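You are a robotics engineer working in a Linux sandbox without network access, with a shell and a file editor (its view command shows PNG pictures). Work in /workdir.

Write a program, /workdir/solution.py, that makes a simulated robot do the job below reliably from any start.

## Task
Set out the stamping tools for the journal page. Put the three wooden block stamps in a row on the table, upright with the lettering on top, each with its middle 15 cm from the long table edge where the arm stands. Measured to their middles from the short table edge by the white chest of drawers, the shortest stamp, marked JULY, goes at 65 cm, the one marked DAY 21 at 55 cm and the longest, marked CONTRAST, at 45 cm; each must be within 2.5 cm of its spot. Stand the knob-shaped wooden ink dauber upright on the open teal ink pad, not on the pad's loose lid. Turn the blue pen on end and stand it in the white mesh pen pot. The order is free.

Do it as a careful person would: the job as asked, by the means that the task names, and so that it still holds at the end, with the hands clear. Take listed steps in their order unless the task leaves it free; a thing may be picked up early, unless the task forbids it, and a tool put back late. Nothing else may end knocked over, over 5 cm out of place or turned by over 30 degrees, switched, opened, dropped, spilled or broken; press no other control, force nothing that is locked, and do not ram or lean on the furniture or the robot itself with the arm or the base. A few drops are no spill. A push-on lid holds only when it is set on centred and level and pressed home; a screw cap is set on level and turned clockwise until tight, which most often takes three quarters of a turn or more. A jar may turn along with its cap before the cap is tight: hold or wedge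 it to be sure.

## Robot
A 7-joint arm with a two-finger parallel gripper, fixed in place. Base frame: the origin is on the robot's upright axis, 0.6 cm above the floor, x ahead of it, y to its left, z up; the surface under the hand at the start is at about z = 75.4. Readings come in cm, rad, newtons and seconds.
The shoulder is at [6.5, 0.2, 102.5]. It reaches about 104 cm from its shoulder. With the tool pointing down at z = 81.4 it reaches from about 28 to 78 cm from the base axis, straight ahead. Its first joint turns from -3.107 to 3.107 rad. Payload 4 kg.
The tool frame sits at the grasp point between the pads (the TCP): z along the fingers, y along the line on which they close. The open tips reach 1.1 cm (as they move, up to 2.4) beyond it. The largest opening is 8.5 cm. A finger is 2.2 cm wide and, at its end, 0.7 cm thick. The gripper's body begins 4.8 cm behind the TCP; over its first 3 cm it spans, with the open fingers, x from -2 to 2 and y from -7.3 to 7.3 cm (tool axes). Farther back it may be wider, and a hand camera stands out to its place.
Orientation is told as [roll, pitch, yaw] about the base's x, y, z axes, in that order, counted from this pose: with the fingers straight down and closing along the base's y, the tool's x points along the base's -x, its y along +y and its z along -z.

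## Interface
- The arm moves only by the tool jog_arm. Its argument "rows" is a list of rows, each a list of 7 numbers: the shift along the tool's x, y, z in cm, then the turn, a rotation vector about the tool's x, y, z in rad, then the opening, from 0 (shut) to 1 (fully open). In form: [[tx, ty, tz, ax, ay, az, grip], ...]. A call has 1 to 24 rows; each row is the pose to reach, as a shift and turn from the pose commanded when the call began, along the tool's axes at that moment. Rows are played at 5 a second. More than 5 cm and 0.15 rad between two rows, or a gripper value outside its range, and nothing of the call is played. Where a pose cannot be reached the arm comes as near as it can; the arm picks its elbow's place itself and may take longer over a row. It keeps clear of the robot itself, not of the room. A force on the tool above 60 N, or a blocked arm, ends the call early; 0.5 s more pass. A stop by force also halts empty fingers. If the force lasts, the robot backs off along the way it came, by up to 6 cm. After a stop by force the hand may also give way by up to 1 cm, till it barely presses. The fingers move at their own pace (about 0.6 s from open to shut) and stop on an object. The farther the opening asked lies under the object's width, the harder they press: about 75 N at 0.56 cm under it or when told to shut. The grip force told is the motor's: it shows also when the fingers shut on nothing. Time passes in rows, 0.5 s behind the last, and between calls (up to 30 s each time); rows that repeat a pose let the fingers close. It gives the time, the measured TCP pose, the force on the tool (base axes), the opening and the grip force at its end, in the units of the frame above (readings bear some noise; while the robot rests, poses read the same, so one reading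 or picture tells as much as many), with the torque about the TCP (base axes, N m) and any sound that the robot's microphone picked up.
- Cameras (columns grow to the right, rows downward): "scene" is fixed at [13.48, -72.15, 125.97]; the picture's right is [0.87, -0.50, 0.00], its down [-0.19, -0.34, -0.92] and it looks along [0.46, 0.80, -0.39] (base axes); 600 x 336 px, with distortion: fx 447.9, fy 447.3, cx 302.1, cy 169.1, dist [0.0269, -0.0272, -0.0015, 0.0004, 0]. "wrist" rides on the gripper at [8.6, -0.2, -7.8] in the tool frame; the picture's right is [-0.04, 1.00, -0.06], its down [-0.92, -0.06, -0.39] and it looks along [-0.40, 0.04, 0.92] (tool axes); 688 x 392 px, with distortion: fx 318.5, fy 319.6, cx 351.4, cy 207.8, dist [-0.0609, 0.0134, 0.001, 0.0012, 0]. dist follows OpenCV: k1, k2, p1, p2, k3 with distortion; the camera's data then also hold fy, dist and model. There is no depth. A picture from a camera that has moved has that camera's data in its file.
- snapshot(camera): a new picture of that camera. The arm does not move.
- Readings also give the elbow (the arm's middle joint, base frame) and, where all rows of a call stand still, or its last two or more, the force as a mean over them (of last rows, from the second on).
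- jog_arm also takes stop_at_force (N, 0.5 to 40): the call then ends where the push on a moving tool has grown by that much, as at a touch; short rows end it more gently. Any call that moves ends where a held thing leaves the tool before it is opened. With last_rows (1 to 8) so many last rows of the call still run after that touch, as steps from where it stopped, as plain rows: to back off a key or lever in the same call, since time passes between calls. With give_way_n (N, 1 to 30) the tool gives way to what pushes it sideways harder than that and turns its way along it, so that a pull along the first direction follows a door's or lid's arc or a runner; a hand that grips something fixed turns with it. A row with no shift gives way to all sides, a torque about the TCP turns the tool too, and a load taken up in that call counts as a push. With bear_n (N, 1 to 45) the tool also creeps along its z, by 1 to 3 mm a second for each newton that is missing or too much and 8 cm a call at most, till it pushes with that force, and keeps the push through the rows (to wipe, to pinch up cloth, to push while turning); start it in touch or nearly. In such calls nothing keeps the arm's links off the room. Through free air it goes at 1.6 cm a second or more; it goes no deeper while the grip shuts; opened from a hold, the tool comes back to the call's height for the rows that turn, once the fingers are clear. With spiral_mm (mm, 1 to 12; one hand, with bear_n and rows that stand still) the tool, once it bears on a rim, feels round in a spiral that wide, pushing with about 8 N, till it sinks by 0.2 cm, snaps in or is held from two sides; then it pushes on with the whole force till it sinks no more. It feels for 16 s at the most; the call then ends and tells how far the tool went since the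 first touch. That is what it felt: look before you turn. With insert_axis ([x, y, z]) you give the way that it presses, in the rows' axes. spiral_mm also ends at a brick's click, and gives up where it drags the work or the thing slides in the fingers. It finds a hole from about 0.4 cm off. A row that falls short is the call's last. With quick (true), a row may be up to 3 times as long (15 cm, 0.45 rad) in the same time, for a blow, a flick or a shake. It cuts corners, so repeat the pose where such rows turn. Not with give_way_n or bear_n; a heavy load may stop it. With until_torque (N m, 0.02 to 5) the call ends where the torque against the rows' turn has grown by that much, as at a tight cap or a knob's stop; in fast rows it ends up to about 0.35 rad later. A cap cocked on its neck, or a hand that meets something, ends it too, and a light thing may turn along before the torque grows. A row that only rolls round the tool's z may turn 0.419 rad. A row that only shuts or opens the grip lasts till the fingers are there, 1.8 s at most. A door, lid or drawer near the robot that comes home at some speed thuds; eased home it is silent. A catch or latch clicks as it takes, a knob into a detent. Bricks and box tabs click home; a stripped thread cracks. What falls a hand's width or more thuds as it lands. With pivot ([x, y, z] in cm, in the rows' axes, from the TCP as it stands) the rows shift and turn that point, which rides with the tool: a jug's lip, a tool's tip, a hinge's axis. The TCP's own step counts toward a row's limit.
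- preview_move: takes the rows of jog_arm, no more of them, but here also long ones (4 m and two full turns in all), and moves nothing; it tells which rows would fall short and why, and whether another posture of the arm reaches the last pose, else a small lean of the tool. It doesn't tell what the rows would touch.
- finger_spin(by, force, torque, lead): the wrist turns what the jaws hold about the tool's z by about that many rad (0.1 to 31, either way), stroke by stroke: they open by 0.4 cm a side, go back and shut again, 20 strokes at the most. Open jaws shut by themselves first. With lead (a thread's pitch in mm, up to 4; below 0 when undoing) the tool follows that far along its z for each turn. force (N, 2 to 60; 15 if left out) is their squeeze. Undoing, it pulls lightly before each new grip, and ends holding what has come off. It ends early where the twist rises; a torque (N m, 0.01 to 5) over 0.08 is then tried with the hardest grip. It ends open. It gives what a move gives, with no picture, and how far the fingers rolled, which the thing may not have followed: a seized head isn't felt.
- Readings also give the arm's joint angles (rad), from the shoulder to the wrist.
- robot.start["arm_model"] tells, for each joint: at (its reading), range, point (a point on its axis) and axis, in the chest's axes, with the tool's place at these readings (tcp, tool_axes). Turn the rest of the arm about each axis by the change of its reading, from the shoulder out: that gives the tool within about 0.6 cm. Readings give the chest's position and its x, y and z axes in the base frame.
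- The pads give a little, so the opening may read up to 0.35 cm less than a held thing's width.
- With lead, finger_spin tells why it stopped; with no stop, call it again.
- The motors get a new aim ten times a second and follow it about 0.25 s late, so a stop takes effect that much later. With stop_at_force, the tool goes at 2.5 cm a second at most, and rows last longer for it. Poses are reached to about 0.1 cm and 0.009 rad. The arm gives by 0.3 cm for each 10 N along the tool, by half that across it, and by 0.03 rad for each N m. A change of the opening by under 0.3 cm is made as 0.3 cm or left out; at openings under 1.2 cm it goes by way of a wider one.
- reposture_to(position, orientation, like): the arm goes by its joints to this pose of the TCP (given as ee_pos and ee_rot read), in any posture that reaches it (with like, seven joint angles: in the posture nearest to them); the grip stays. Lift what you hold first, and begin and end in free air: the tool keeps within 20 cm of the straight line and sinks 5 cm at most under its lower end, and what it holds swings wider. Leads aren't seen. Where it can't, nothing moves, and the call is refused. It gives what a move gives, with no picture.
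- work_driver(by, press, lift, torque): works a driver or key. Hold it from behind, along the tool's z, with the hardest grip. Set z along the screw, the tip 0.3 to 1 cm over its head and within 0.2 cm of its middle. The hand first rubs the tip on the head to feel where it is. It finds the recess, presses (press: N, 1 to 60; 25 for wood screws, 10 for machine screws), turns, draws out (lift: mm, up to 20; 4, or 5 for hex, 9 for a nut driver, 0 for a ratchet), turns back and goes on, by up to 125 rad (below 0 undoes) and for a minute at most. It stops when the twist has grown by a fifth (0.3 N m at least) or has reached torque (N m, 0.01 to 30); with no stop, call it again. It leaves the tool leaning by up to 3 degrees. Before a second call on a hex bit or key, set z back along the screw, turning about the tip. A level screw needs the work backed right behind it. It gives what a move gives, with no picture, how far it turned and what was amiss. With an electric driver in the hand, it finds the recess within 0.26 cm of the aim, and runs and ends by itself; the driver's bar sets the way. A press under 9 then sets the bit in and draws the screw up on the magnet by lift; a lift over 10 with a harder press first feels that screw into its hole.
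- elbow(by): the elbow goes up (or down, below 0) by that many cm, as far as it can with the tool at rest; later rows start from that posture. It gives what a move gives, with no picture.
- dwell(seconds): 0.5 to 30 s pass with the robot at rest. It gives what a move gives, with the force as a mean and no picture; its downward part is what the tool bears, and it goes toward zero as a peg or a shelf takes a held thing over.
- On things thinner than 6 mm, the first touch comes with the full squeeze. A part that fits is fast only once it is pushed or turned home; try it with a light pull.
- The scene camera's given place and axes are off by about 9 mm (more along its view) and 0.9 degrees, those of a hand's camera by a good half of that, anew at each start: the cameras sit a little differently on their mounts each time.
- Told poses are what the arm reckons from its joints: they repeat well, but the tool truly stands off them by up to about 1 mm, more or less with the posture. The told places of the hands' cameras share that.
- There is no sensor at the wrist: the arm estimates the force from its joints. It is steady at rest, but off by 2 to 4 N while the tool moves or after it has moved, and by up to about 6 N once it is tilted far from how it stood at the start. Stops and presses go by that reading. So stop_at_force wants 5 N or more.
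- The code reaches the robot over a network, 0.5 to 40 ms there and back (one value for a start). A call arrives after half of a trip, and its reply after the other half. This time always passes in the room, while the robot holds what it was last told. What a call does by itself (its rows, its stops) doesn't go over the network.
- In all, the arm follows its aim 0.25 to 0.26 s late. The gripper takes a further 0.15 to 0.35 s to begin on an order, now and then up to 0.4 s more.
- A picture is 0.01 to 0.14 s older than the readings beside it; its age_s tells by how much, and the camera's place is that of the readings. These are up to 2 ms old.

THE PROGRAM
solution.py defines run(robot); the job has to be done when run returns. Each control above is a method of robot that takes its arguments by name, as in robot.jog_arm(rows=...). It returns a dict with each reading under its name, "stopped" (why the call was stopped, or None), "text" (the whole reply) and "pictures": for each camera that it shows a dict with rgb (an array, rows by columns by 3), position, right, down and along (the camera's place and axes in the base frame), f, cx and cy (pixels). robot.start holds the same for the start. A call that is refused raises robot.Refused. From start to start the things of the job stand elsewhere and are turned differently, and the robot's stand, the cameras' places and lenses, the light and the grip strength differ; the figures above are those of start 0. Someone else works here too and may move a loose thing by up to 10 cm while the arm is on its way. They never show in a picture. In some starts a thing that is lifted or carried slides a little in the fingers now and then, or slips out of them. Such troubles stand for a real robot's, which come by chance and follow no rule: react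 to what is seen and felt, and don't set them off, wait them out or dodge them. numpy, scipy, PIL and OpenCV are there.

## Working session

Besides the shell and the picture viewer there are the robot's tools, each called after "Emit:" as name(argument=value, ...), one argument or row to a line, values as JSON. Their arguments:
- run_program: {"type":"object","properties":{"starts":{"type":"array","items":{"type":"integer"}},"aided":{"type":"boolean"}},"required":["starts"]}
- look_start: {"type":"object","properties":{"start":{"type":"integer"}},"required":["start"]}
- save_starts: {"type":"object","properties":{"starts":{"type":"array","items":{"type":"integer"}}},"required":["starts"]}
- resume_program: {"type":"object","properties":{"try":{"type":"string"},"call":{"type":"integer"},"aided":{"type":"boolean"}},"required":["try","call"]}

Start 0 reads:
clock: 0.0
ee_pos: [37.56, -1.85, 112.49]
ee_rot: [-0.002, 0.0, -0.002]
ft_force: [0.0, 0.0, 0.0]
moment: [0.0, 0.0, 0.0]
opening: 8.51
finger_force: 0.0
joint angles: [1.894, -0.611, 1.155, 1.627, 0.564, 1.758, 2.44]
elbow: [14.4, -22.11, 137.33]
chest position: [0.02, -0.0, 102.48]
chest axes: [[1.0, 0.0001, 0.0], [-0.0001, 1.0, 0.0], [0.0, 0.0, 1.0]]
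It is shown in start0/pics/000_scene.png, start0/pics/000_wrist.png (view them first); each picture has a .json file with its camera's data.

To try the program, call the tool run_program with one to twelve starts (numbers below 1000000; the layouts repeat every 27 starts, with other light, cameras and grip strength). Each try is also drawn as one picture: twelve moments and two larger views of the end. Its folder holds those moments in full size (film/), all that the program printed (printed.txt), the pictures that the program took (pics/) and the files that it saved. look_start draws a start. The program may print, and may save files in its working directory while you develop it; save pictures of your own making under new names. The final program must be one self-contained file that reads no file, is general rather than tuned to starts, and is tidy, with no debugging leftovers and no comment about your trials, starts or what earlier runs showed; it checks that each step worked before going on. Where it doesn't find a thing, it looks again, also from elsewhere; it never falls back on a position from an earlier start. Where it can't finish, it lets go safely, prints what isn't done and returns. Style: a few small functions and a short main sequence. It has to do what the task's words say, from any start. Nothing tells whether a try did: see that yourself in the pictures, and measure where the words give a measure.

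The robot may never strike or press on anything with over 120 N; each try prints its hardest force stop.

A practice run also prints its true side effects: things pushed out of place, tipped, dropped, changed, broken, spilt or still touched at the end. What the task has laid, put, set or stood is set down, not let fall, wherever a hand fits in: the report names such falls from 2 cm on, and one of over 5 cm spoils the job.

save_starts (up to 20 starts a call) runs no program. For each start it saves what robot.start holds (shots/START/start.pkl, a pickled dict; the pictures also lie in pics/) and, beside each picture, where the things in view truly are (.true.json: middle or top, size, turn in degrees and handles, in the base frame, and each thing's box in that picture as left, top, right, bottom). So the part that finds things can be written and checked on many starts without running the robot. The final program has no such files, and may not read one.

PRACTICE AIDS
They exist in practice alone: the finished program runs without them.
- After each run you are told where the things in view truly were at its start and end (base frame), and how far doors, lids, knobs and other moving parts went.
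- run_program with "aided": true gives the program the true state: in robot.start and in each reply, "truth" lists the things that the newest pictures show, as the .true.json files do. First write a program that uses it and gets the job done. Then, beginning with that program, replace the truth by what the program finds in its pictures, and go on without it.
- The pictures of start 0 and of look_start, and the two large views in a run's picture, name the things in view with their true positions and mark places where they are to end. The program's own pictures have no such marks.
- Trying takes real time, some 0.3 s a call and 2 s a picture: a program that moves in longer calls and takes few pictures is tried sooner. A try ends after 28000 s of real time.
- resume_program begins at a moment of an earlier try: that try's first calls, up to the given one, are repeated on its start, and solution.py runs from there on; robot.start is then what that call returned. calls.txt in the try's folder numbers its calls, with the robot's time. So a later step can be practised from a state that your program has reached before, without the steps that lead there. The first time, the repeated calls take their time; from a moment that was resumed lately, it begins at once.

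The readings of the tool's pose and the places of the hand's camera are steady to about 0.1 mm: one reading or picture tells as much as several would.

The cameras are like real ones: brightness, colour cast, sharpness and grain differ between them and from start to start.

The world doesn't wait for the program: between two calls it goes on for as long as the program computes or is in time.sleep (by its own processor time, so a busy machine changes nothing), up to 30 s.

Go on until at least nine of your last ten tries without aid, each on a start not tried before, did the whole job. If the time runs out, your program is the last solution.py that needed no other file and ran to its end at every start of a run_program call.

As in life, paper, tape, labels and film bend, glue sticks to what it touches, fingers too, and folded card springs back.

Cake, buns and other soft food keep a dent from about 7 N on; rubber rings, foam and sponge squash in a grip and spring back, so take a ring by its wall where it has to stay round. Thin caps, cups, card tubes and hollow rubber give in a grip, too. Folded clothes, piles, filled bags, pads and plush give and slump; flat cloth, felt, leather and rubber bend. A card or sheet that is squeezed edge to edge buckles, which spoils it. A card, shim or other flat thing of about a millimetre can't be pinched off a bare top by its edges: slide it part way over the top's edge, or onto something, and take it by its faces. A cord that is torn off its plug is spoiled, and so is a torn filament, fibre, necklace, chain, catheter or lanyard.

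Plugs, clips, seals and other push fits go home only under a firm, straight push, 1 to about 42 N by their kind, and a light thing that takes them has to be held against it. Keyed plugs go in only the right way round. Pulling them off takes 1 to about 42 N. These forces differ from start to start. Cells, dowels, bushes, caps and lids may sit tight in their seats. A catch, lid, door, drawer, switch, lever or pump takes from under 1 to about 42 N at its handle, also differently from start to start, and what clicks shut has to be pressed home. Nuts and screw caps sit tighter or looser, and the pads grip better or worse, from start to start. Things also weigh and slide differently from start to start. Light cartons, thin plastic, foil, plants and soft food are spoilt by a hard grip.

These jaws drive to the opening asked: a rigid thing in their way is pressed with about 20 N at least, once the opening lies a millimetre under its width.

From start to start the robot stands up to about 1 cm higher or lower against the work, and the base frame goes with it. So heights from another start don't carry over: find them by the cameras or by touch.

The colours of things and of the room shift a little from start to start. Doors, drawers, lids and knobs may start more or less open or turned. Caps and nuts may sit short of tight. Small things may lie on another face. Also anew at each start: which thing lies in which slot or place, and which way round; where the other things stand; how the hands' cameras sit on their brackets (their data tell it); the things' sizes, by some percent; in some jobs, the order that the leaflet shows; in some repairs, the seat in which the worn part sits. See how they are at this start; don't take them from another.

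```bash
cd /workdir; ls -laR . | head -50; cat start0/pics/*.json; nproc; python3 -c "import cv2, scipy, numpy; print(cv2.__version__, scipy.__version__, numpy.__version__)"
```

```text
.:
total 16
drwxr-xr-x  4 agent agent 4096 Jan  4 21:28 .
drwxr-xr-x 22 root  root  4096 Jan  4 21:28 ..
drwxr-xr-x  2 agent agent 4096 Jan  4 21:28 pics
drwxr-xr-x  3 agent agent 4096 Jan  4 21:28 start0

./pics:
total 8
drwxr-xr-x 2 agent agent 4096 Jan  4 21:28 .
drwxr-xr-x 4 agent agent 4096 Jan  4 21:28 ..

./start0:
total 12
drwxr-xr-x 3 agent agent 4096 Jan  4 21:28 .
drwxr-xr-x 4 agent agent 4096 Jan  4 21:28 ..
drwxr-xr-x 2 agent agent 4096 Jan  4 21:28 pics

./start0/pics:
total 700
drwxr-xr-x 2 agent agent   4096 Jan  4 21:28 .
drwxr-xr-x 3 agent agent   4096 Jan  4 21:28 ..
-rw-r--r-- 1 agent agent    276 Jan  1  1970 000_scene.json
-rw-r--r-- 1 agent agent 328933 Jan  1  1970 000_scene.png
-rw-r--r-- 1 agent agent    273 Jan  1  1970 000_wrist.json
-rw-r--r-- 1 agent agent 368259 Jan  1  1970 000_wrist.png
{"position": [13.48, -72.15, 125.97], "right": [0.8656, -0.5007, 0.0], "down": [-0.1945, -0.3364, -0.9214], "along": [0.4613, 0.7976, -0.3886], "f": 447.9, "cx": 302.1, "cy": 169.1, "fy": 447.3, "dist": [0.0269, -0.0272, -0.0015, 0.0004, 0], "model": "radial", "age_s": 0.034}{"position": [29.09, -2.02, 120.29], "right": [0.0424, 0.9977, 0.0533], "down": [0.9179, -0.0599, 0.3925], "along": [0.3948, 0.0323, -0.9182], "f": 318.5, "cx": 351.4, "cy": 207.8, "fy": 319.6, "dist": [-0.0609, 0.0134, 0.001, 0.0012, 0], "model": "radial", "age_s": 0.037}2
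4.12.0 1.16.1 2.3.5
```

View /workdir/start0/pics/000_scene.png

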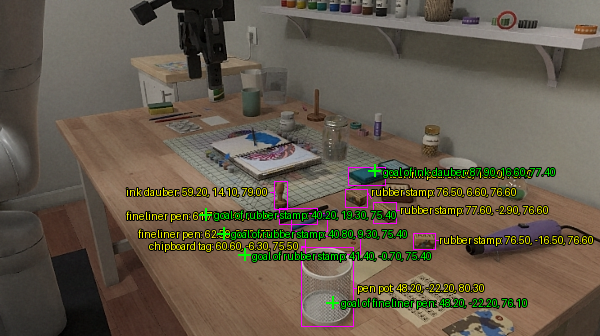

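View /workdir/start0/pics/000_wrist.png

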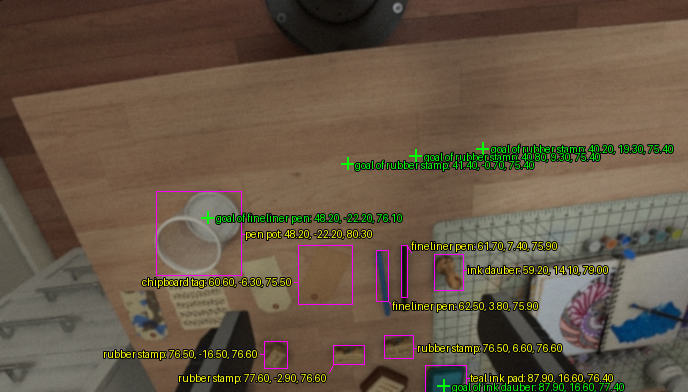

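Emit:
save_starts(
  starts=[0,1,2,3,4,5,6,7,8,9,10,11,12,13],
)

```text
shots/0: start.pkl, pics/000_scene.true.json, pics/000_wrist.true.json
shots/1: start.pkl, pics/000_scene.true.json, pics/000_wrist.true.json
shots/2: start.pkl, pics/000_scene.true.json, pics/000_wrist.true.json
shots/3: start.pkl, pics/000_scene.true.json, pics/000_wrist.true.json
shots/4: start.pkl, pics/000_scene.true.json, pics/000_wrist.true.json
shots/5: start.pkl, pics/000_scene.true.json, pics/000_wrist.true.json
shots/6: start.pkl, pics/000_scene.true.json, pics/000_wrist.true.json
shots/7: start.pkl, pics/000_scene.true.json, pics/000_wrist.true.json
shots/8: start.pkl, pics/000_scene.true.json, pics/000_wrist.true.json
shots/9: start.pkl, pics/000_scene.true.json, pics/000_wrist.true.json
shots/10: start.pkl, pics/000_scene.true.json, pics/000_wrist.true.json
shots/11: start.pkl, pics/000_scene.true.json, pics/000_wrist.true.json
shots/12: start.pkl, pics/000_scene.true.json, pics/000_wrist.true.json
shots/13: start.pkl, pics/000_scene.true.json, pics/000_wrist.true.json
```

Emit:
look_start(
  start=1,
)

```text
clock: 0.0
ee_pos: [25.75, 27.45, 113.37]
ee_rot: [0.0, 0.0, 0.0]
ft_force: [0.0, 0.0, 0.0]
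moment: [0.0, 0.0, 0.0]
opening: 8.52
finger_force: 0.1
joint angles: [0.935, 0.056, -0.007, 1.518, 0.0, 1.566, 2.199]
elbow: [7.8, 1.6, 144.51]
chest position: [-0.0, 0.01, 102.47]
chest axes: [[1.0, 0.0002, 0.0], [-0.0002, 1.0, 0.0], [0.0, 0.0, 1.0]]
pictures: runs/002_start1/pics/000_scene.png, runs/002_start1/pics/000_wrist.png
```

```bash
cd /workdir; ls shots/0/pics; cat shots/0/pics/000_scene.true.json; echo; cat shots/0/pics/000_wrist.true.json; python3 -c "
import pickle
d=pickle.load(open('shots/0/start.pkl','rb'))
for k,v in d.items():
    if k=='pictures':
        for c,p in v.items(): print(c,{a:(b if a!='rgb' else b.shape) for a,b in p.items()})
    else: print(k,v)
"
```

```text
000_scene.json
000_scene.png
000_scene.true.json
000_wrist.json
000_wrist.png
000_wrist.true.json
{"time_s": 0.0, "things": [{"name": "rubber stamp", "centre": [76.5, -16.5, 76.6], "size": [4.0, 2.4, 2.5], "yaw": -36.0, "tilt": 0, "foot_top_z": [75.4, 77.9], "box": [413, 233, 435, 249]}, {"name": "craft table front strip", "top": [36.4, 39.1, 75.4], "size": [120.0, 23.0], "yaw": -86.0}, {"name": "rubber stamp", "centre": [76.5, 6.6, 76.6], "size": [5.0, 2.4, 2.5], "yaw": -81.0, "tilt": 0, "foot_top_z": [75.4, 77.9], "box": [345, 189, 367, 207]}, {"name": "rubber stamp", "centre": [77.6, -2.9, 76.6], "size": [5.8, 2.2, 2.5], "yaw": -93.0, "tilt": 0, "foot_top_z": [75.4, 77.9], "box": [373, 202, 396, 223]}, {"name": "ink dauber", "centre": [59.2, 14.1, 79.0], "size": [3.2, 3.2, 6.6], "yaw": 38.0, "tilt": 0, "foot_top_z": [75.7, 82.3], "box": [274, 181, 287, 209]}, {"name": "teal ink pad", "centre": [87.9, 16.6, 76.4], "size": [7.9, 7.9, 1.4], "yaw": 179.0, "tilt": 0, "foot_top_z": [75.7, 77.1], "box": [348, 167, 385, 185]}, {"name": "fineliner pen", "centre": [62.5, 3.8, 75.9], "size":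 [1.0, 0.9, 12.6], "yaw": 97.0, "tilt": 90, "foot_top_z": [75.4, 76.3], "box": [291, 213, 327, 231]}, {"name": "pen pot", "centre": [48.2, -22.2, 80.3], "size": [8.0, 8.0, 9.8], "yaw": -25.0, "tilt": 0, "foot_top_z": [75.4, 85.2], "box": [301, 247, 353, 326]}, {"name": "chipboard tag", "centre": [60.6, -6.3, 75.5], "size": [6.0, 11.0, 0.2], "yaw": -116.0, "tilt": 0, "foot_top_z": [75.4, 75.6], "box": [305, 236, 360, 254]}, {"name": "fineliner pen", "centre": [61.7, 7.4, 75.9], "size": [1.0, 0.9, 12.6], "yaw": 92.0, "tilt": 90, "foot_top_z": [75.4, 76.3], "box": [279, 208, 317, 224]}]}
{"time_s": 0.0, "things": [{"name": "rubber stamp", "centre": [76.5, -16.5, 76.6], "size": [4.0, 2.4, 2.5], "yaw": -36.0, "tilt": 0, "foot_top_z": [75.4, 77.9], "box": [264, 341, 287, 368]}, {"name": "craft table front strip", "top": [36.4, 39.1, 75.4], "size": [120.0, 23.0], "yaw": -86.0}, {"name": "rubber stamp", "centre": [76.5, 6.6, 76.6], "size": [5.0, 2.4, 2.5], "yaw": -81.0, "tilt": 0, "foot_top_z": [75.4, 77.9], "box": [384, 335, 413, 358]}, {"name": "rubber stamp", "centre": [77.6, -2.9, 76.6], "size": [5.8, 2.2, 2.5], "yaw": -93.0, "tilt": 0, "foot_top_z": [75.4, 77.9], "box": [333, 345, 364, 364]}, {"name": "ink dauber", "centre": [59.2, 14.1, 79.0], "size": [3.2, 3.2, 6.6], "yaw": 38.0, "tilt": 0, "foot_top_z": [75.7, 82.3], "box": [434, 254, 463, 290]}, {"name": "teal ink pad", "centre": [87.9, 16.6, 76.4], "size": [7.9, 7.9, 1.4], "yaw": 179.0, "tilt": 0, "foot_top_z": [75.7, 77.1], "box": [425, 365, 466, 395]}, {"name": "fineliner pen", "centre": [62.5, 3.8, 75.9], "size": [1.0, 0.9, 12.6], "yaw": 97.0, "tilt": 90, "foot_top_z": [75.4, 76.3], "box": [376, 250, 388, 301]}, {"name": "pen pot", "centre": [48.2, -22.2, 80.3], "size": [8.0, 8.0, 9.8], "yaw": -25.0, "tilt": 0, "foot_top_z":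 [75.4, 85.2], "box": [156, 191, 241, 275]}, {"name": "chipboard tag", "centre": [60.6, -6.3, 75.5], "size": [6.0, 11.0, 0.2], "yaw": -116.0, "tilt": 0, "foot_top_z": [75.4, 75.6], "box": [298, 245, 352, 304]}, {"name": "fineliner pen", "centre": [61.7, 7.4, 75.9], "size": [1.0, 0.9, 12.6], "yaw": 92.0, "tilt": 90, "foot_top_z": [75.4, 76.3], "box": [401, 245, 407, 297]}]}stopped None
text clock: 0.0
ee_pos: [37.56, -1.85, 112.49]
ee_rot: [-0.002, 0.0, -0.002]
ft_force: [0.0, 0.0, 0.0]
moment: [0.0, 0.0, 0.0]
opening: 8.51
finger_force: 0.0
joint angles: [1.894, -0.611, 1.155, 1.627, 0.564, 1.758, 2.44]
elbow: [14.4, -22.11, 137.33]
chest position: [0.02, -0.0, 102.48]
chest axes: [[1.0, 0.0001, 0.0], [-0.0001, 1.0, 0.0], [0.0, 0.0, 1.0]]
clock 0.0
ee_pos [37.56, -1.85, 112.49]
ee_rot [-0.002, 0.0, -0.002]
ft_force [0.0, 0.0, 0.0]
moment [0.0, 0.0, 0.0]
opening 8.51
finger_force 0.0
joint angles [1.894, -0.611, 1.155, 1.627, 0.564, 1.758, 2.44]
elbow [14.4, -22.11, 137.33]
chest position [0.02, -0.0, 102.48]
chest axes [[1.0, 0.0001, 0.0], [-0.0001, 1.0, 0.0], [0.0, 0.0, 1.0]]
scene {'position': array([ 13.48, -72.15, 125.97]), 'right': array([ 0.8656, -0.5007,  0.    ]), 'down': array([-0.1945, -0.3364, -0.9214]), 'along': array([ 0.4613,  0.7976, -0.3886]), 'f': 447.9, 'cx': 302.1, 'cy': 169.1, 'fy': 447.3, 'dist': array([ 0.0269, -0.0272, -0.0015,  0.0004,  0.    ]), 'model': 'radial', 'age_s': 0.034, 'rgb': (336, 600, 3)}
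wrist {'position': array([ 29.09,  -2.02, 120.29]), 'right': array([0.0424, 0.9977, 0.0533]), 'down': array([ 0.9179, -0.0599,  0.3925]), 'along': array([ 0.3948,  0.0323, -0.9182]), 'f': 318.5, 'cx': 351.4, 'cy': 207.8, 'fy': 319.6, 'dist': array([-0.0609,  0.0134,  0.001 ,  0.0012,  0.    ]), 'model': 'radial', 'age_s': 0.037, 'rgb': (392, 688, 3)}
arm_model {'at': [1.89403, -0.61034, 1.15576, 1.62734, 0.56426, 1.7572, 2.4398], 'range': [[-3.05433, 3.05433], [-2.19911, 2.19911], [-3.05433, 3.05433], [0.03491, 2.53073], [-3.05433, 3.05433], [-2.04204, 2.04204], [-3.05433, 3.05433]], 'point': [[6.0, 0.0, -12.84], [6.51, 0.17, 0.0], [10.94, -11.06, 17.24], [14.38, -22.12, 34.81], [29.64, -8.54, 38.99], [37.59, -1.82, 40.95], [37.58, -1.83, 24.2]], 'axis': [[0.0, 0.0, 1.0], [-0.9482, -0.3176, 0.0], [-0.182, 0.5435, -0.8194], [-0.6206, 0.5829, 0.5245], [-0.7512, -0.6337, -0.1845], [-0.6446, 0.7645, -0.0014], [-0.0002, 0.0017, 1.0]], 'slides': [False, False, False, False, False, False, False], 'tcp': [37.58, -1.86, 10.0], 'tool_axes': [[-1.0, 0.0013, -0.0002], [0.0013, 1.0, -0.0017], [0.0002, -0.0017, -1.0]]}
```

View /workdir/runs/002_start1/pics/000_scene.png

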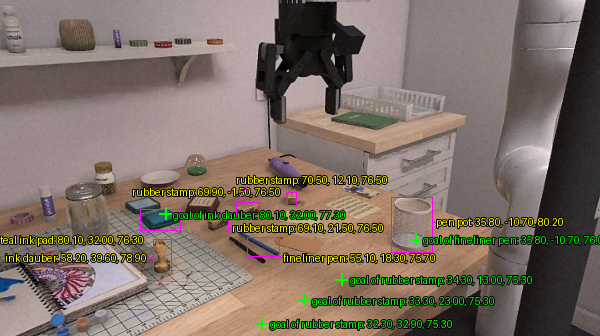

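View /workdir/runs/002_start1/pics/000_wrist.png

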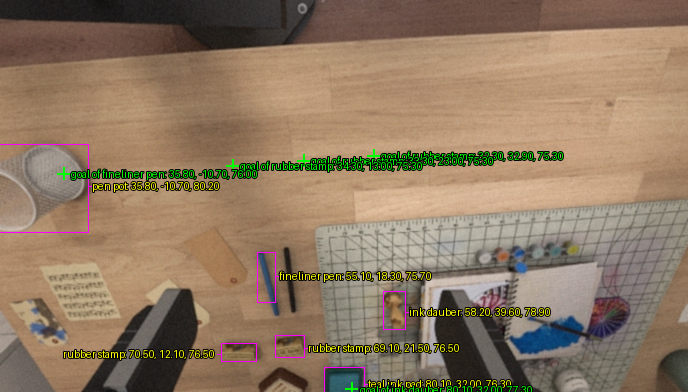

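Emit:
save_starts(
  starts=[14,15,16,17,18,19,20,21,22,23,24,25,26],
)

```text
shots/14: start.pkl, pics/000_scene.true.json, pics/000_wrist.true.json
shots/15: start.pkl, pics/000_scene.true.json, pics/000_wrist.true.json
shots/16: start.pkl, pics/000_scene.true.json, pics/000_wrist.true.json
shots/17: start.pkl, pics/000_scene.true.json, pics/000_wrist.true.json
shots/18: start.pkl, pics/000_scene.true.json, pics/000_wrist.true.json
shots/19: start.pkl, pics/000_scene.true.json, pics/000_wrist.true.json
shots/20: start.pkl, pics/000_scene.true.json, pics/000_wrist.true.json
shots/21: start.pkl, pics/000_scene.true.json, pics/000_wrist.true.json
shots/22: start.pkl, pics/000_scene.true.json, pics/000_wrist.true.json
shots/23: start.pkl, pics/000_scene.true.json, pics/000_wrist.true.json
shots/24: start.pkl, pics/000_scene.true.json, pics/000_wrist.true.json
shots/25: start.pkl, pics/000_scene.true.json, pics/000_wrist.true.json
shots/26: start.pkl, pics/000_scene.true.json, pics/000_wrist.true.json
```

```bash
cd /workdir; mkdir -p dev; cat > dev/summ.py <<'E'
import pickle, json, numpy as np, sys
for s in range(27):
    d=pickle.load(open(f'shots/{s}/start.pkl','rb'))
    th={}
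    for c in ('scene','wrist'):
        for t in json.load(open(f'shots/{s}/pics/000_{c}.true.json'))['things']:
            th[(t['name'],tuple(t.get('centre',t.get('top'))))]=t
    print('==',s,d['ee_pos'],d['ee_rot'],'scene',d['pictures']['scene']['position'],d['pictures']['scene']['f'],d['pictures']['wrist']['f'],d['pictures']['wrist']['rgb'].shape, d['pictures']['scene']['rgb'].shape)
    for k in sorted(th):
        t=th[k]; print('   ',k[0],k[1],t['size'],t['yaw'],t.get('tilt'),t.get('foot_top_z'))
E
python3 dev/summ.py
```

```text
== 0 [37.56, -1.85, 112.49] [-0.002, 0.0, -0.002] scene [ 13.48 -72.15 125.97] 447.9 318.5 (392, 688, 3) (336, 600, 3)
    chipboard tag (60.6, -6.3, 75.5) [6.0, 11.0, 0.2] -116.0 0 [75.4, 75.6]
    craft table front strip (36.4, 39.1, 75.4) [120.0, 23.0] -86.0 None None
    fineliner pen (61.7, 7.4, 75.9) [1.0, 0.9, 12.6] 92.0 90 [75.4, 76.3]
    fineliner pen (62.5, 3.8, 75.9) [1.0, 0.9, 12.6] 97.0 90 [75.4, 76.3]
    ink dauber (59.2, 14.1, 79.0) [3.2, 3.2, 6.6] 38.0 0 [75.7, 82.3]
    pen pot (48.2, -22.2, 80.3) [8.0, 8.0, 9.8] -25.0 0 [75.4, 85.2]
    rubber stamp (76.5, -16.5, 76.6) [4.0, 2.4, 2.5] -36.0 0 [75.4, 77.9]
    rubber stamp (76.5, 6.6, 76.6) [5.0, 2.4, 2.5] -81.0 0 [75.4, 77.9]
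    rubber stamp (77.6, -2.9, 76.6) [5.8, 2.2, 2.5] -93.0 0 [75.4, 77.9]
    teal ink pad (87.9, 16.6, 76.4) [7.9, 7.9, 1.4] 179.0 0 [75.7, 77.1]
== 1 [25.75, 27.45, 113.37] [0.0, 0.0, 0.0] scene [-23.71  65.41 127.04] 452.4 337.7 (392, 688, 3) (336, 600, 3)
    craft table front strip (27.8, 52.6, 75.3) [120.0, 23.0] -84.0 None None
    fineliner pen (55.1, 18.3, 75.7) [1.0, 0.9, 12.6] 99.0 90 [75.3, 76.2]
    ink dauber (58.2, 39.6, 78.9) [3.2, 3.2, 6.6] 107.0 0 [75.6, 82.2]
    pen pot (35.8, -10.7, 80.2) [8.0, 8.0, 9.8] -106.0 0 [75.3, 85.1]
    rubber stamp (69.1, 21.5, 76.5) [5.0, 2.4, 2.5] -79.0 0 [75.3, 77.8]
    rubber stamp (69.9, -1.5, 76.5) [4.0, 2.4, 2.5] -34.0 0 [75.3, 77.8]
    rubber stamp (70.5, 12.1, 76.5) [5.8, 2.2, 2.5] -91.0 0 [75.3, 77.8]
    teal ink pad (80.1, 32.0, 76.3) [7.9, 7.9, 1.4] -179.0 0 [75.6, 77.0]
== 2 [44.23, -22.12, 106.4] [0.0, 0.0, 0.0] scene [  51.29 -113.84  130.52] 470.8 269.7 (392, 688, 3) (336, 600, 3)
    chipboard tag (51.7, -35.5, 75.1) [6.0, 11.0, 0.2] -148.0 0 [75.0, 75.2]
    chipboard tag (60.9, -27.6, 75.1) [6.0, 11.0, 0.2] -73.0 0 [75.0, 75.2]
    craft table front strip (38.3, 21.7, 75.0) [120.0, 23.0] -97.0 None None
    fineliner pen (57.6, -14.0, 75.5) [1.0, 0.9, 12.6] 81.0 90 [75.0, 76.0]
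    fineliner pen (57.7, -17.7, 75.5) [1.0, 0.9, 12.6] 86.0 90 [75.0, 76.0]
    ink dauber (71.4, -0.9, 78.6) [3.2, 3.2, 6.6] 126.0 0 [75.3, 81.9]
    pen cap (62.9, -14.7, 75.5) [1.2, 0.9, 3.5] 81.0 90 [75.0, 76.0]
    pen cap (63.0, -17.9, 75.5) [1.2, 0.9, 3.5] 86.0 90 [75.0, 76.0]
    pen pot (28.9, -55.0, 79.9) [8.0, 8.0, 9.8] 120.0 0 [75.0, 84.8]
    rubber stamp (67.9, -40.1, 76.3) [4.0, 2.4, 2.5] -47.0 0 [75.0, 77.5]
    rubber stamp (71.4, -26.9, 76.3) [5.8, 2.2, 2.5] -104.0 0 [75.0, 77.5]
    rubber stamp (72.0, -17.4, 76.3) [5.0, 2.4, 2.5] -92.0 0 [75.0, 77.5]Traceback (most recent call last):
  File "/workdir/dev/summ.py", line 10, in <module>
    t=th[k]; print('   ',k[0],k[1],t['size'],t['yaw'],t.get('tilt'),t.get('foot_top_z'))
                                   ~^^^^^^^^
KeyError: 'size'
```

```bash
cd /workdir; sed -i "s/t\['size'\],t\['yaw'\],t.get('tilt'),t.get('foot_top_z'))/*([t['size'],t['yaw'],t.get('tilt'),t.get('foot_top_z')] if 'size' in t else [t]))/" dev/summ.py; python3 dev/summ.py | grep -v chipboard | sed 's/(392, 688, 3) (336, 600, 3)//' | tail -n +22 | awk 'length<250' | cut -c1-150 | head -120
```

```text
    fineliner pen (57.6, -14.0, 75.5) [1.0, 0.9, 12.6] 81.0 90 [75.0, 76.0]
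    fineliner pen (57.7, -17.7, 75.5) [1.0, 0.9, 12.6] 86.0 90 [75.0, 76.0]
    ink dauber (71.4, -0.9, 78.6) [3.2, 3.2, 6.6] 126.0 0 [75.3, 81.9]
    pen cap (62.9, -14.7, 75.5) [1.2, 0.9, 3.5] 81.0 90 [75.0, 76.0]
    pen cap (63.0, -17.9, 75.5) [1.2, 0.9, 3.5] 86.0 90 [75.0, 76.0]
    pen pot (28.9, -55.0, 79.9) [8.0, 8.0, 9.8] 120.0 0 [75.0, 84.8]
    rubber stamp (67.9, -40.1, 76.3) [4.0, 2.4, 2.5] -47.0 0 [75.0, 77.5]
    rubber stamp (71.4, -26.9, 76.3) [5.8, 2.2, 2.5] -104.0 0 [75.0, 77.5]
    rubber stamp (72.0, -17.4, 76.3) [5.0, 2.4, 2.5] -92.0 0 [75.0, 77.5]
    teal ink pad (85.0, -9.6, 76.1) [7.9, 7.9, 1.4] 169.0 0 [75.3, 76.8]
== 3 [43.88, 12.5, 111.94] [0.0, 0.0, 0.0] scene [ 88.3  -90.26 130.44] 452.4 326.3 
    craft table front strip (33.9, 34.1, 76.3) [120.0, 23.0] -89.0 None None
    fineliner pen (57.6, 1.2, 76.8) [1.0, 0.9, 12.6] 89.0 90 [76.3, 77.2]
    fineliner pen (58.1, -2.5, 76.8) [1.0, 0.9, 12.6] 94.0 90 [76.3, 77.2]
    ink dauber (69.6, 8.7, 79.9) [3.2, 3.2, 6.6] 120.0 0 [76.6, 83.2]
    pen cap (62.9, 1.1, 76.8) [1.2, 0.9, 3.5] 89.0 90 [76.3, 77.2]
    pen cap (63.5, -2.0, 76.8) [1.2, 0.9, 3.5] 94.0 90 [76.3, 77.2]
    pen pot (44.8, -39.9, 81.2) [8.0, 8.0, 9.8] 48.0 0 [76.3, 86.1]
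    rubber stamp (71.1, -23.4, 77.6) [4.0, 2.4, 2.5] -39.0 0 [76.3, 78.8]
    rubber stamp (72.3, -0.4, 77.6) [5.0, 2.4, 2.5] -84.0 0 [76.3, 78.8]
    rubber stamp (73.0, -9.9, 77.6) [5.8, 2.2, 2.5] -96.0 0 [76.3, 78.8]
    teal ink pad (84.2, 9.0, 77.3) [7.9, 7.9, 1.4] 176.0 0 [76.6, 78.1]
== 4 [44.75, -10.44, 112.24] [0.0, 0.0, -0.004] scene [ 13.11 -92.42 121.99] 435.1 324.4 
    craft table front strip (32.0, 32.8, 76.8) [120.0, 23.0] -85.0 None None
    fineliner pen (57.9, 1.6, 77.2) [1.0, 0.9, 12.6] 93.0 90 [76.7, 77.7]
    fineliner pen (58.7, -2.0, 77.2) [1.0, 0.9, 12.6] 98.0 90 [76.7, 77.7]
    ink dauber (52.6, 17.5, 80.3) [3.2, 3.2, 6.6] -179.0 0 [77.0, 83.6]
    pen cap (63.2, 1.9, 77.2) [1.2, 0.9, 3.5] 93.0 90 [76.7, 77.7]
    pen cap (64.0, -1.2, 77.2) [1.2, 0.9, 3.5] 98.0 90 [76.7, 77.7]
    pen pot (43.8, -44.6, 81.6) [8.0, 8.0, 9.8] 118.0 0 [76.7, 86.5]
    rubber stamp (72.7, 1.0, 78.0) [5.0, 2.4, 2.5] -80.0 0 [76.7, 79.2]
    rubber stamp (73.1, -22.1, 78.0) [4.0, 2.4, 2.5] -35.0 0 [76.7, 79.2]
    rubber stamp (74.0, -8.4, 78.0) [5.8, 2.2, 2.5] -92.0 0 [76.7, 79.2]
    teal ink pad (83.9, 11.2, 77.8) [7.9, 7.9, 1.4] -180.0 0 [77.0, 78.5]
== 5 [36.69, -8.16, 117.17] [0.0, 0.0, 0.0] scene [  72.54 -130.47  127.3 ] 466.1 292.5 
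    craft table front strip (34.9, 27.3, 76.5) [120.0, 23.0] -95.0 None None
    fineliner pen (55.0, -7.9, 76.9) [1.0, 0.9, 12.6] 83.0 90 [76.5, 77.4]
    fineliner pen (55.2, -11.6, 76.9) [1.0, 0.9, 12.6] 88.0 90 [76.5, 77.4]
    ink dauber (50.1, 12.5, 80.1) [3.2, 3.2, 6.6] 6.0 0 [76.8, 83.4]
    pen pot (35.7, -35.6, 81.4) [8.0, 8.0, 9.8] -97.0 0 [76.5, 86.3]
    rubber stamp (66.0, -33.8, 77.7) [4.0, 2.4, 2.5] -45.0 0 [76.5, 79.0]
    rubber stamp (69.2, -20.5, 77.7) [5.8, 2.2, 2.5] -102.0 0 [76.5, 79.0]
    rubber stamp (69.5, -11.0, 77.7) [5.0, 2.4, 2.5] -90.0 0 [76.5, 79.0]
    teal ink pad (82.3, -2.8, 77.5) [7.9, 7.9, 1.4] 170.0 0 [76.8, 78.2]
== 6 [41.67, 14.39, 111.84] [0.0, 0.0, -0.002] scene [ 75.63 -90.87 113.32] 456.9 368.4 
    craft table front strip (29.6, 33.5, 75.9) [120.0, 23.0] -84.0 None None
    fineliner pen (56.2, 2.9, 76.3) [1.0, 0.9, 12.6] 94.0 90 [75.9, 76.8]
    fineliner pen (57.0, -0.7, 76.3) [1.0, 0.9, 12.6] 99.0 90 [75.9, 76.8]
    ink dauber (63.8, 19.4, 79.5) [3.2, 3.2, 6.6] 49.0 0 [76.2, 82.8]
    pen cap (61.5, 3.4, 76.3) [1.2, 0.9, 3.5] 94.0 90 [75.9, 76.8]
    pen cap (62.3, 0.2, 76.3) [1.2, 0.9, 3.5] 99.0 90 [75.9, 76.8]
    pen pot (30.8, -27.4, 80.8) [8.0, 8.0, 9.8] -130.0 0 [75.9, 85.7]
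    rubber stamp (71.0, 2.7, 77.1) [5.0, 2.4, 2.5] -79.0 0 [75.9, 78.4]
    rubber stamp (71.9, -20.4, 77.1) [4.0, 2.4, 2.5] -34.0 0 [75.9, 78.4]
    rubber stamp (72.5, -6.7, 77.1) [5.8, 2.2, 2.5] -91.0 0 [75.9, 78.4]
    teal ink pad (81.9, 13.1, 76.9) [7.9, 7.9, 1.4] -179.0 0 [76.2, 77.6]
== 7 [40.92, -20.9, 112.16] [0.0, 0.0, 0.0] scene [107.82 -79.08 130.65] 466.6 318.4 
    craft table front strip (35.6, 30.8, 76.4) [120.0, 23.0] -83.0 None None
    fineliner pen (63.4, -3.1, 76.9) [1.0, 0.9, 12.6] 100.0 90 [76.4, 77.3]
    ink dauber (64.8, 9.9, 80.0) [3.2, 3.2, 6.6] -126.0 0 [76.7, 83.3]
    pen pot (34.6, -34.0, 81.3) [8.0, 8.0, 9.8] -98.0 0 [76.4, 86.2]
    rubber stamp (77.4, 0.4, 77.7) [5.0, 2.4, 2.5] -78.0 0 [76.4, 78.9]
    rubber stamp (78.5, -22.6, 77.7) [4.0, 2.4, 2.5] -33.0 0 [76.4, 78.9]
    rubber stamp (79.0, -9.0, 77.7) [5.8, 2.2, 2.5] -90.0 0 [76.4, 78.9]
    teal ink pad (88.2, 11.0, 77.4) [7.9, 7.9, 1.4] -178.0 0 [76.7, 78.2]
== 8 [41.98, -18.77, 115.8] [0.0, 0.0, 0.0] scene [ 20.35  58.11 124.24] 437.6 327.0 
    craft table front strip (36.3, 24.0, 76.6) [120.0, 23.0] -95.0 None None
    fineliner pen (56.9, -10.9, 77.1) [1.0, 0.9, 12.6] 83.0 90 [76.6, 77.5]
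    fineliner pen (57.1, -14.6, 77.1) [1.0, 0.9, 12.6] 88.0 90 [76.6, 77.5]
    ink dauber (59.9, 0.8, 80.2) [3.2, 3.2, 6.6] 92.0 0 [76.9, 83.5]
    pen cap (62.2, -11.4, 77.1) [1.2, 0.9, 3.5] 83.0 90 [76.6, 77.5]
    pen cap (62.4, -14.7, 77.1) [1.2, 0.9, 3.5] 88.0 90 [76.6, 77.5]
    pen pot (34.7, -42.7, 81.5) [8.0, 8.0, 9.8] -143.0 0 [76.6, 86.4]
    rubber stamp (68.1, -36.7, 77.8) [4.0, 2.4, 2.5] -45.0 0 [76.6, 79.1]
    rubber stamp (71.2, -23.4, 77.8) [5.8, 2.2, 2.5] -102.0 0 [76.6, 79.1]
    rubber stamp (71.4, -13.9, 77.8) [5.0, 2.4, 2.5] -90.0 0 [76.6, 79.1]
    teal ink pad (84.1, -5.5, 77.6) [7.9, 7.9, 1.4] 171.0 0 [76.9, 78.3]
== 9 [40.94, 12.62, 109.21] [0.0, -0.002, 0.0] scene [ 13.12 -95.44 112.82] 445.6 302.1 
    bright paint strip (54.1, 40.9, 77.4) [16.9, 2.3, 1.6] -88.0 0 [76.6, 78.2]
    craft table front strip (33.8, 33.5, 76.3) [120.0, 23.0] -88.0 None None
    fineliner pen (58.5, 1.3, 76.8) [1.0, 0.9, 12.6] 90.0 90 [76.3, 77.2]
    fineliner pen (59.1, -2.3, 76.8) [1.0, 0.9, 12.6] 95.0 90 [76.3, 77.2]
    ink dauber (64.4, 9.9, 79.9) [3.2, 3.2, 6.6] -135.0 0 [76.6, 83.2]
    pen cap (63.8, 1.4, 76.8) [1.2, 0.9, 3.5] 90.0 90 [76.3, 77.2]
    pen cap (64.4, -1.7, 76.8) [1.2, 0.9, 3.5] 95.0 90 [76.3, 77.2]
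    pen pot (41.8, -40.7, 81.2) [8.0, 8.0, 9.8] -54.0 0 [76.3, 86.1]
    rubber stamp (72.8, -22.9, 77.6) [4.0, 2.4, 2.5] -38.0 0 [76.3, 78.8]
    rubber stamp (73.3, 0.1, 77.6) [5.0, 2.4, 2.5] -83.0 0 [76.3, 78.8]
    rubber stamp (74.2, -9.3, 77.6) [5.8, 2.2, 2.5] -95.0 0 [76.3, 78.8]
    teal ink pad (84.8, 9.9, 77.3) [7.9, 7.9, 1.4] 178.0 0 [76.6, 78.1]
== 10 [36.26, 10.18, 118.39] [0.0, -0.002, -0.002] scene [ 52.87  76.76 122.04] 456.9 318.5 
    craft table front strip (35.8, 30.2, 76.9) [120.0, 23.0] -90.0 None None
    fineliner pen (59.3, -6.8, 77.4) [1.0, 0.9, 12.6] 93.0 90 [76.9, 77.8]
    ink dauber (78.3, 6.5, 80.5) [3.2, 3.2, 6.6] 9.0 0 [77.2, 83.8]
    pen pot (33.6, -23.1, 81.8) [8.0, 8.0, 9.8] -37.0 0 [76.9, 86.7]
    rubber stamp (71.9, -28.0, 78.2) [4.0, 2.4, 2.5] -40.0 0 [76.9, 79.4]
    rubber stamp (73.6, -5.0, 78.2) [5.0, 2.4, 2.5] -85.0 0 [76.9, 79.4]
    rubber stamp (74.0, -14.5, 78.2) [5.8, 2.2, 2.5] -97.0 0 [76.9, 79.4]
    teal ink pad (85.6, 4.2, 77.9) [7.9, 7.9, 1.4] 175.0 0 [77.2, 78.7]
== 11 [31.42, -33.59, 106.7] [0.0, 0.0, 0.0] scene [-26.09 -64.78 126.2 ] 447.9 316.4 
    blotted tag (57.8, -48.3, 75.3) [6.0, 11.0, 0.2] -81.0 0 [75.2, 75.3]
    craft table front strip (35.2, 30.7, 75.2) [120.0, 23.0] -91.0 None None
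    fineliner pen (58.1, -6.8, 75.6) [1.0, 0.9, 12.6] 92.0 90 [75.2, 76.1]
    ink dauber (55.5, 15.3, 78.8) [3.2, 3.2, 6.6] 144.0 0 [75.5, 82.1]
    pen pot (27.4, -35.4, 80.1) [8.0, 8.0, 9.8] 116.0 0 [75.2, 85.0]
    rubber stamp (70.4, -28.2, 76.4) [4.0, 2.4, 2.5] -41.0 0 [75.2, 77.7]
    rubber stamp (72.4, -5.2, 76.4) [5.0, 2.4, 2.5] -86.0 0 [75.2, 77.7]
    rubber stamp (72.7, -14.7, 76.4) [5.8, 2.2, 2.5] -98.0 0 [75.2, 77.7]
    teal ink pad (84.6, 3.8, 76.2) [7.9, 7.9, 1.4] 174.0 0 [75.5, 76.9]
== 12 [41.48, -19.86, 110.16] [0.0, -0.002, 0.001] scene [ 81.5  -80.41 117.42] 461.5 317.9 
    blotted tag (55.1, -38.2, 75.8) [6.0, 11.0, 0.2] -81.0 0 [75.7, 75.9]
    craft table front strip (31.3, 40.7, 75.7) [120.0, 23.0] -89.0 None None
    fineliner pen (55.8, 4.3, 76.2) [1.0, 0.9, 12.6] 94.0 90 [75.7, 76.7]
    ink dauber (63.4, 25.3, 79.3) [3.2, 3.2, 6.6] 126.0 0 [76.0, 82.6]
    pen pot (35.2, -19.7, 80.6) [8.0, 8.0, 9.8] 104.0 0 [75.7, 85.5]
    rubber stamp (68.9, -16.5, 77.0) [4.0, 2.4, 2.5] -39.0 0 [75.7, 78.2]
    rubber stamp (70.0, 6.5, 77.0) [5.0, 2.4, 2.5] -84.0 0 [75.7, 78.2]
    rubber stamp (70.7, -3.0, 77.0) [5.8, 2.2, 2.5] -96.0 0 [75.7, 78.2]
    teal ink pad (81.8, 16.0, 76.8) [7.9, 7.9, 1.4] 177.0 0 [76.0, 77.5]
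== 13 [37.31, -4.86, 115.96] [0.0, 0.0, 0.0] scene [ 98.93 -75.17 121.57] 422.6 326.3 
```

```bash
cd /workdir; cat > dev/mont.py <<'E'
import cv2, sys, numpy as np
def mont(files,out,cols=3,scale=1.0):
    ims=[cv2.imread(f) if isinstance(f,str) else f for f in files]
    h=max(i.shape[0] for i in ims); w=max(i.shape[1] for i in ims)
    rows=(len(ims)+cols-1)//cols
    M=np.zeros((rows*h,cols*w,3),np.uint8)
    for k,i in enumerate(ims):
        M[k//cols*h:k//cols*h+i.shape[0],k%cols*w:k%cols*w+i.shape[1]]=i
    if scale!=1: M=cv2.resize(M,None,fx=scale,fy=scale,interpolation=cv2.INTER_AREA if scale<1 else cv2.INTER_CUBIC)
    cv2.imwrite(out,M)
if __name__=='__main__':
    mont(sys.argv[4:],sys.argv[1],int(sys.argv[2]),float(sys.argv[3]))
E
python3 dev/mont.py dev/w1.png 3 1 shots/{0..11}/pics/000_wrist.png; python3 dev/mont.py dev/s1.png 3 1 shots/{0..11}/pics/000_scene.png
```

```text
(no output)
```

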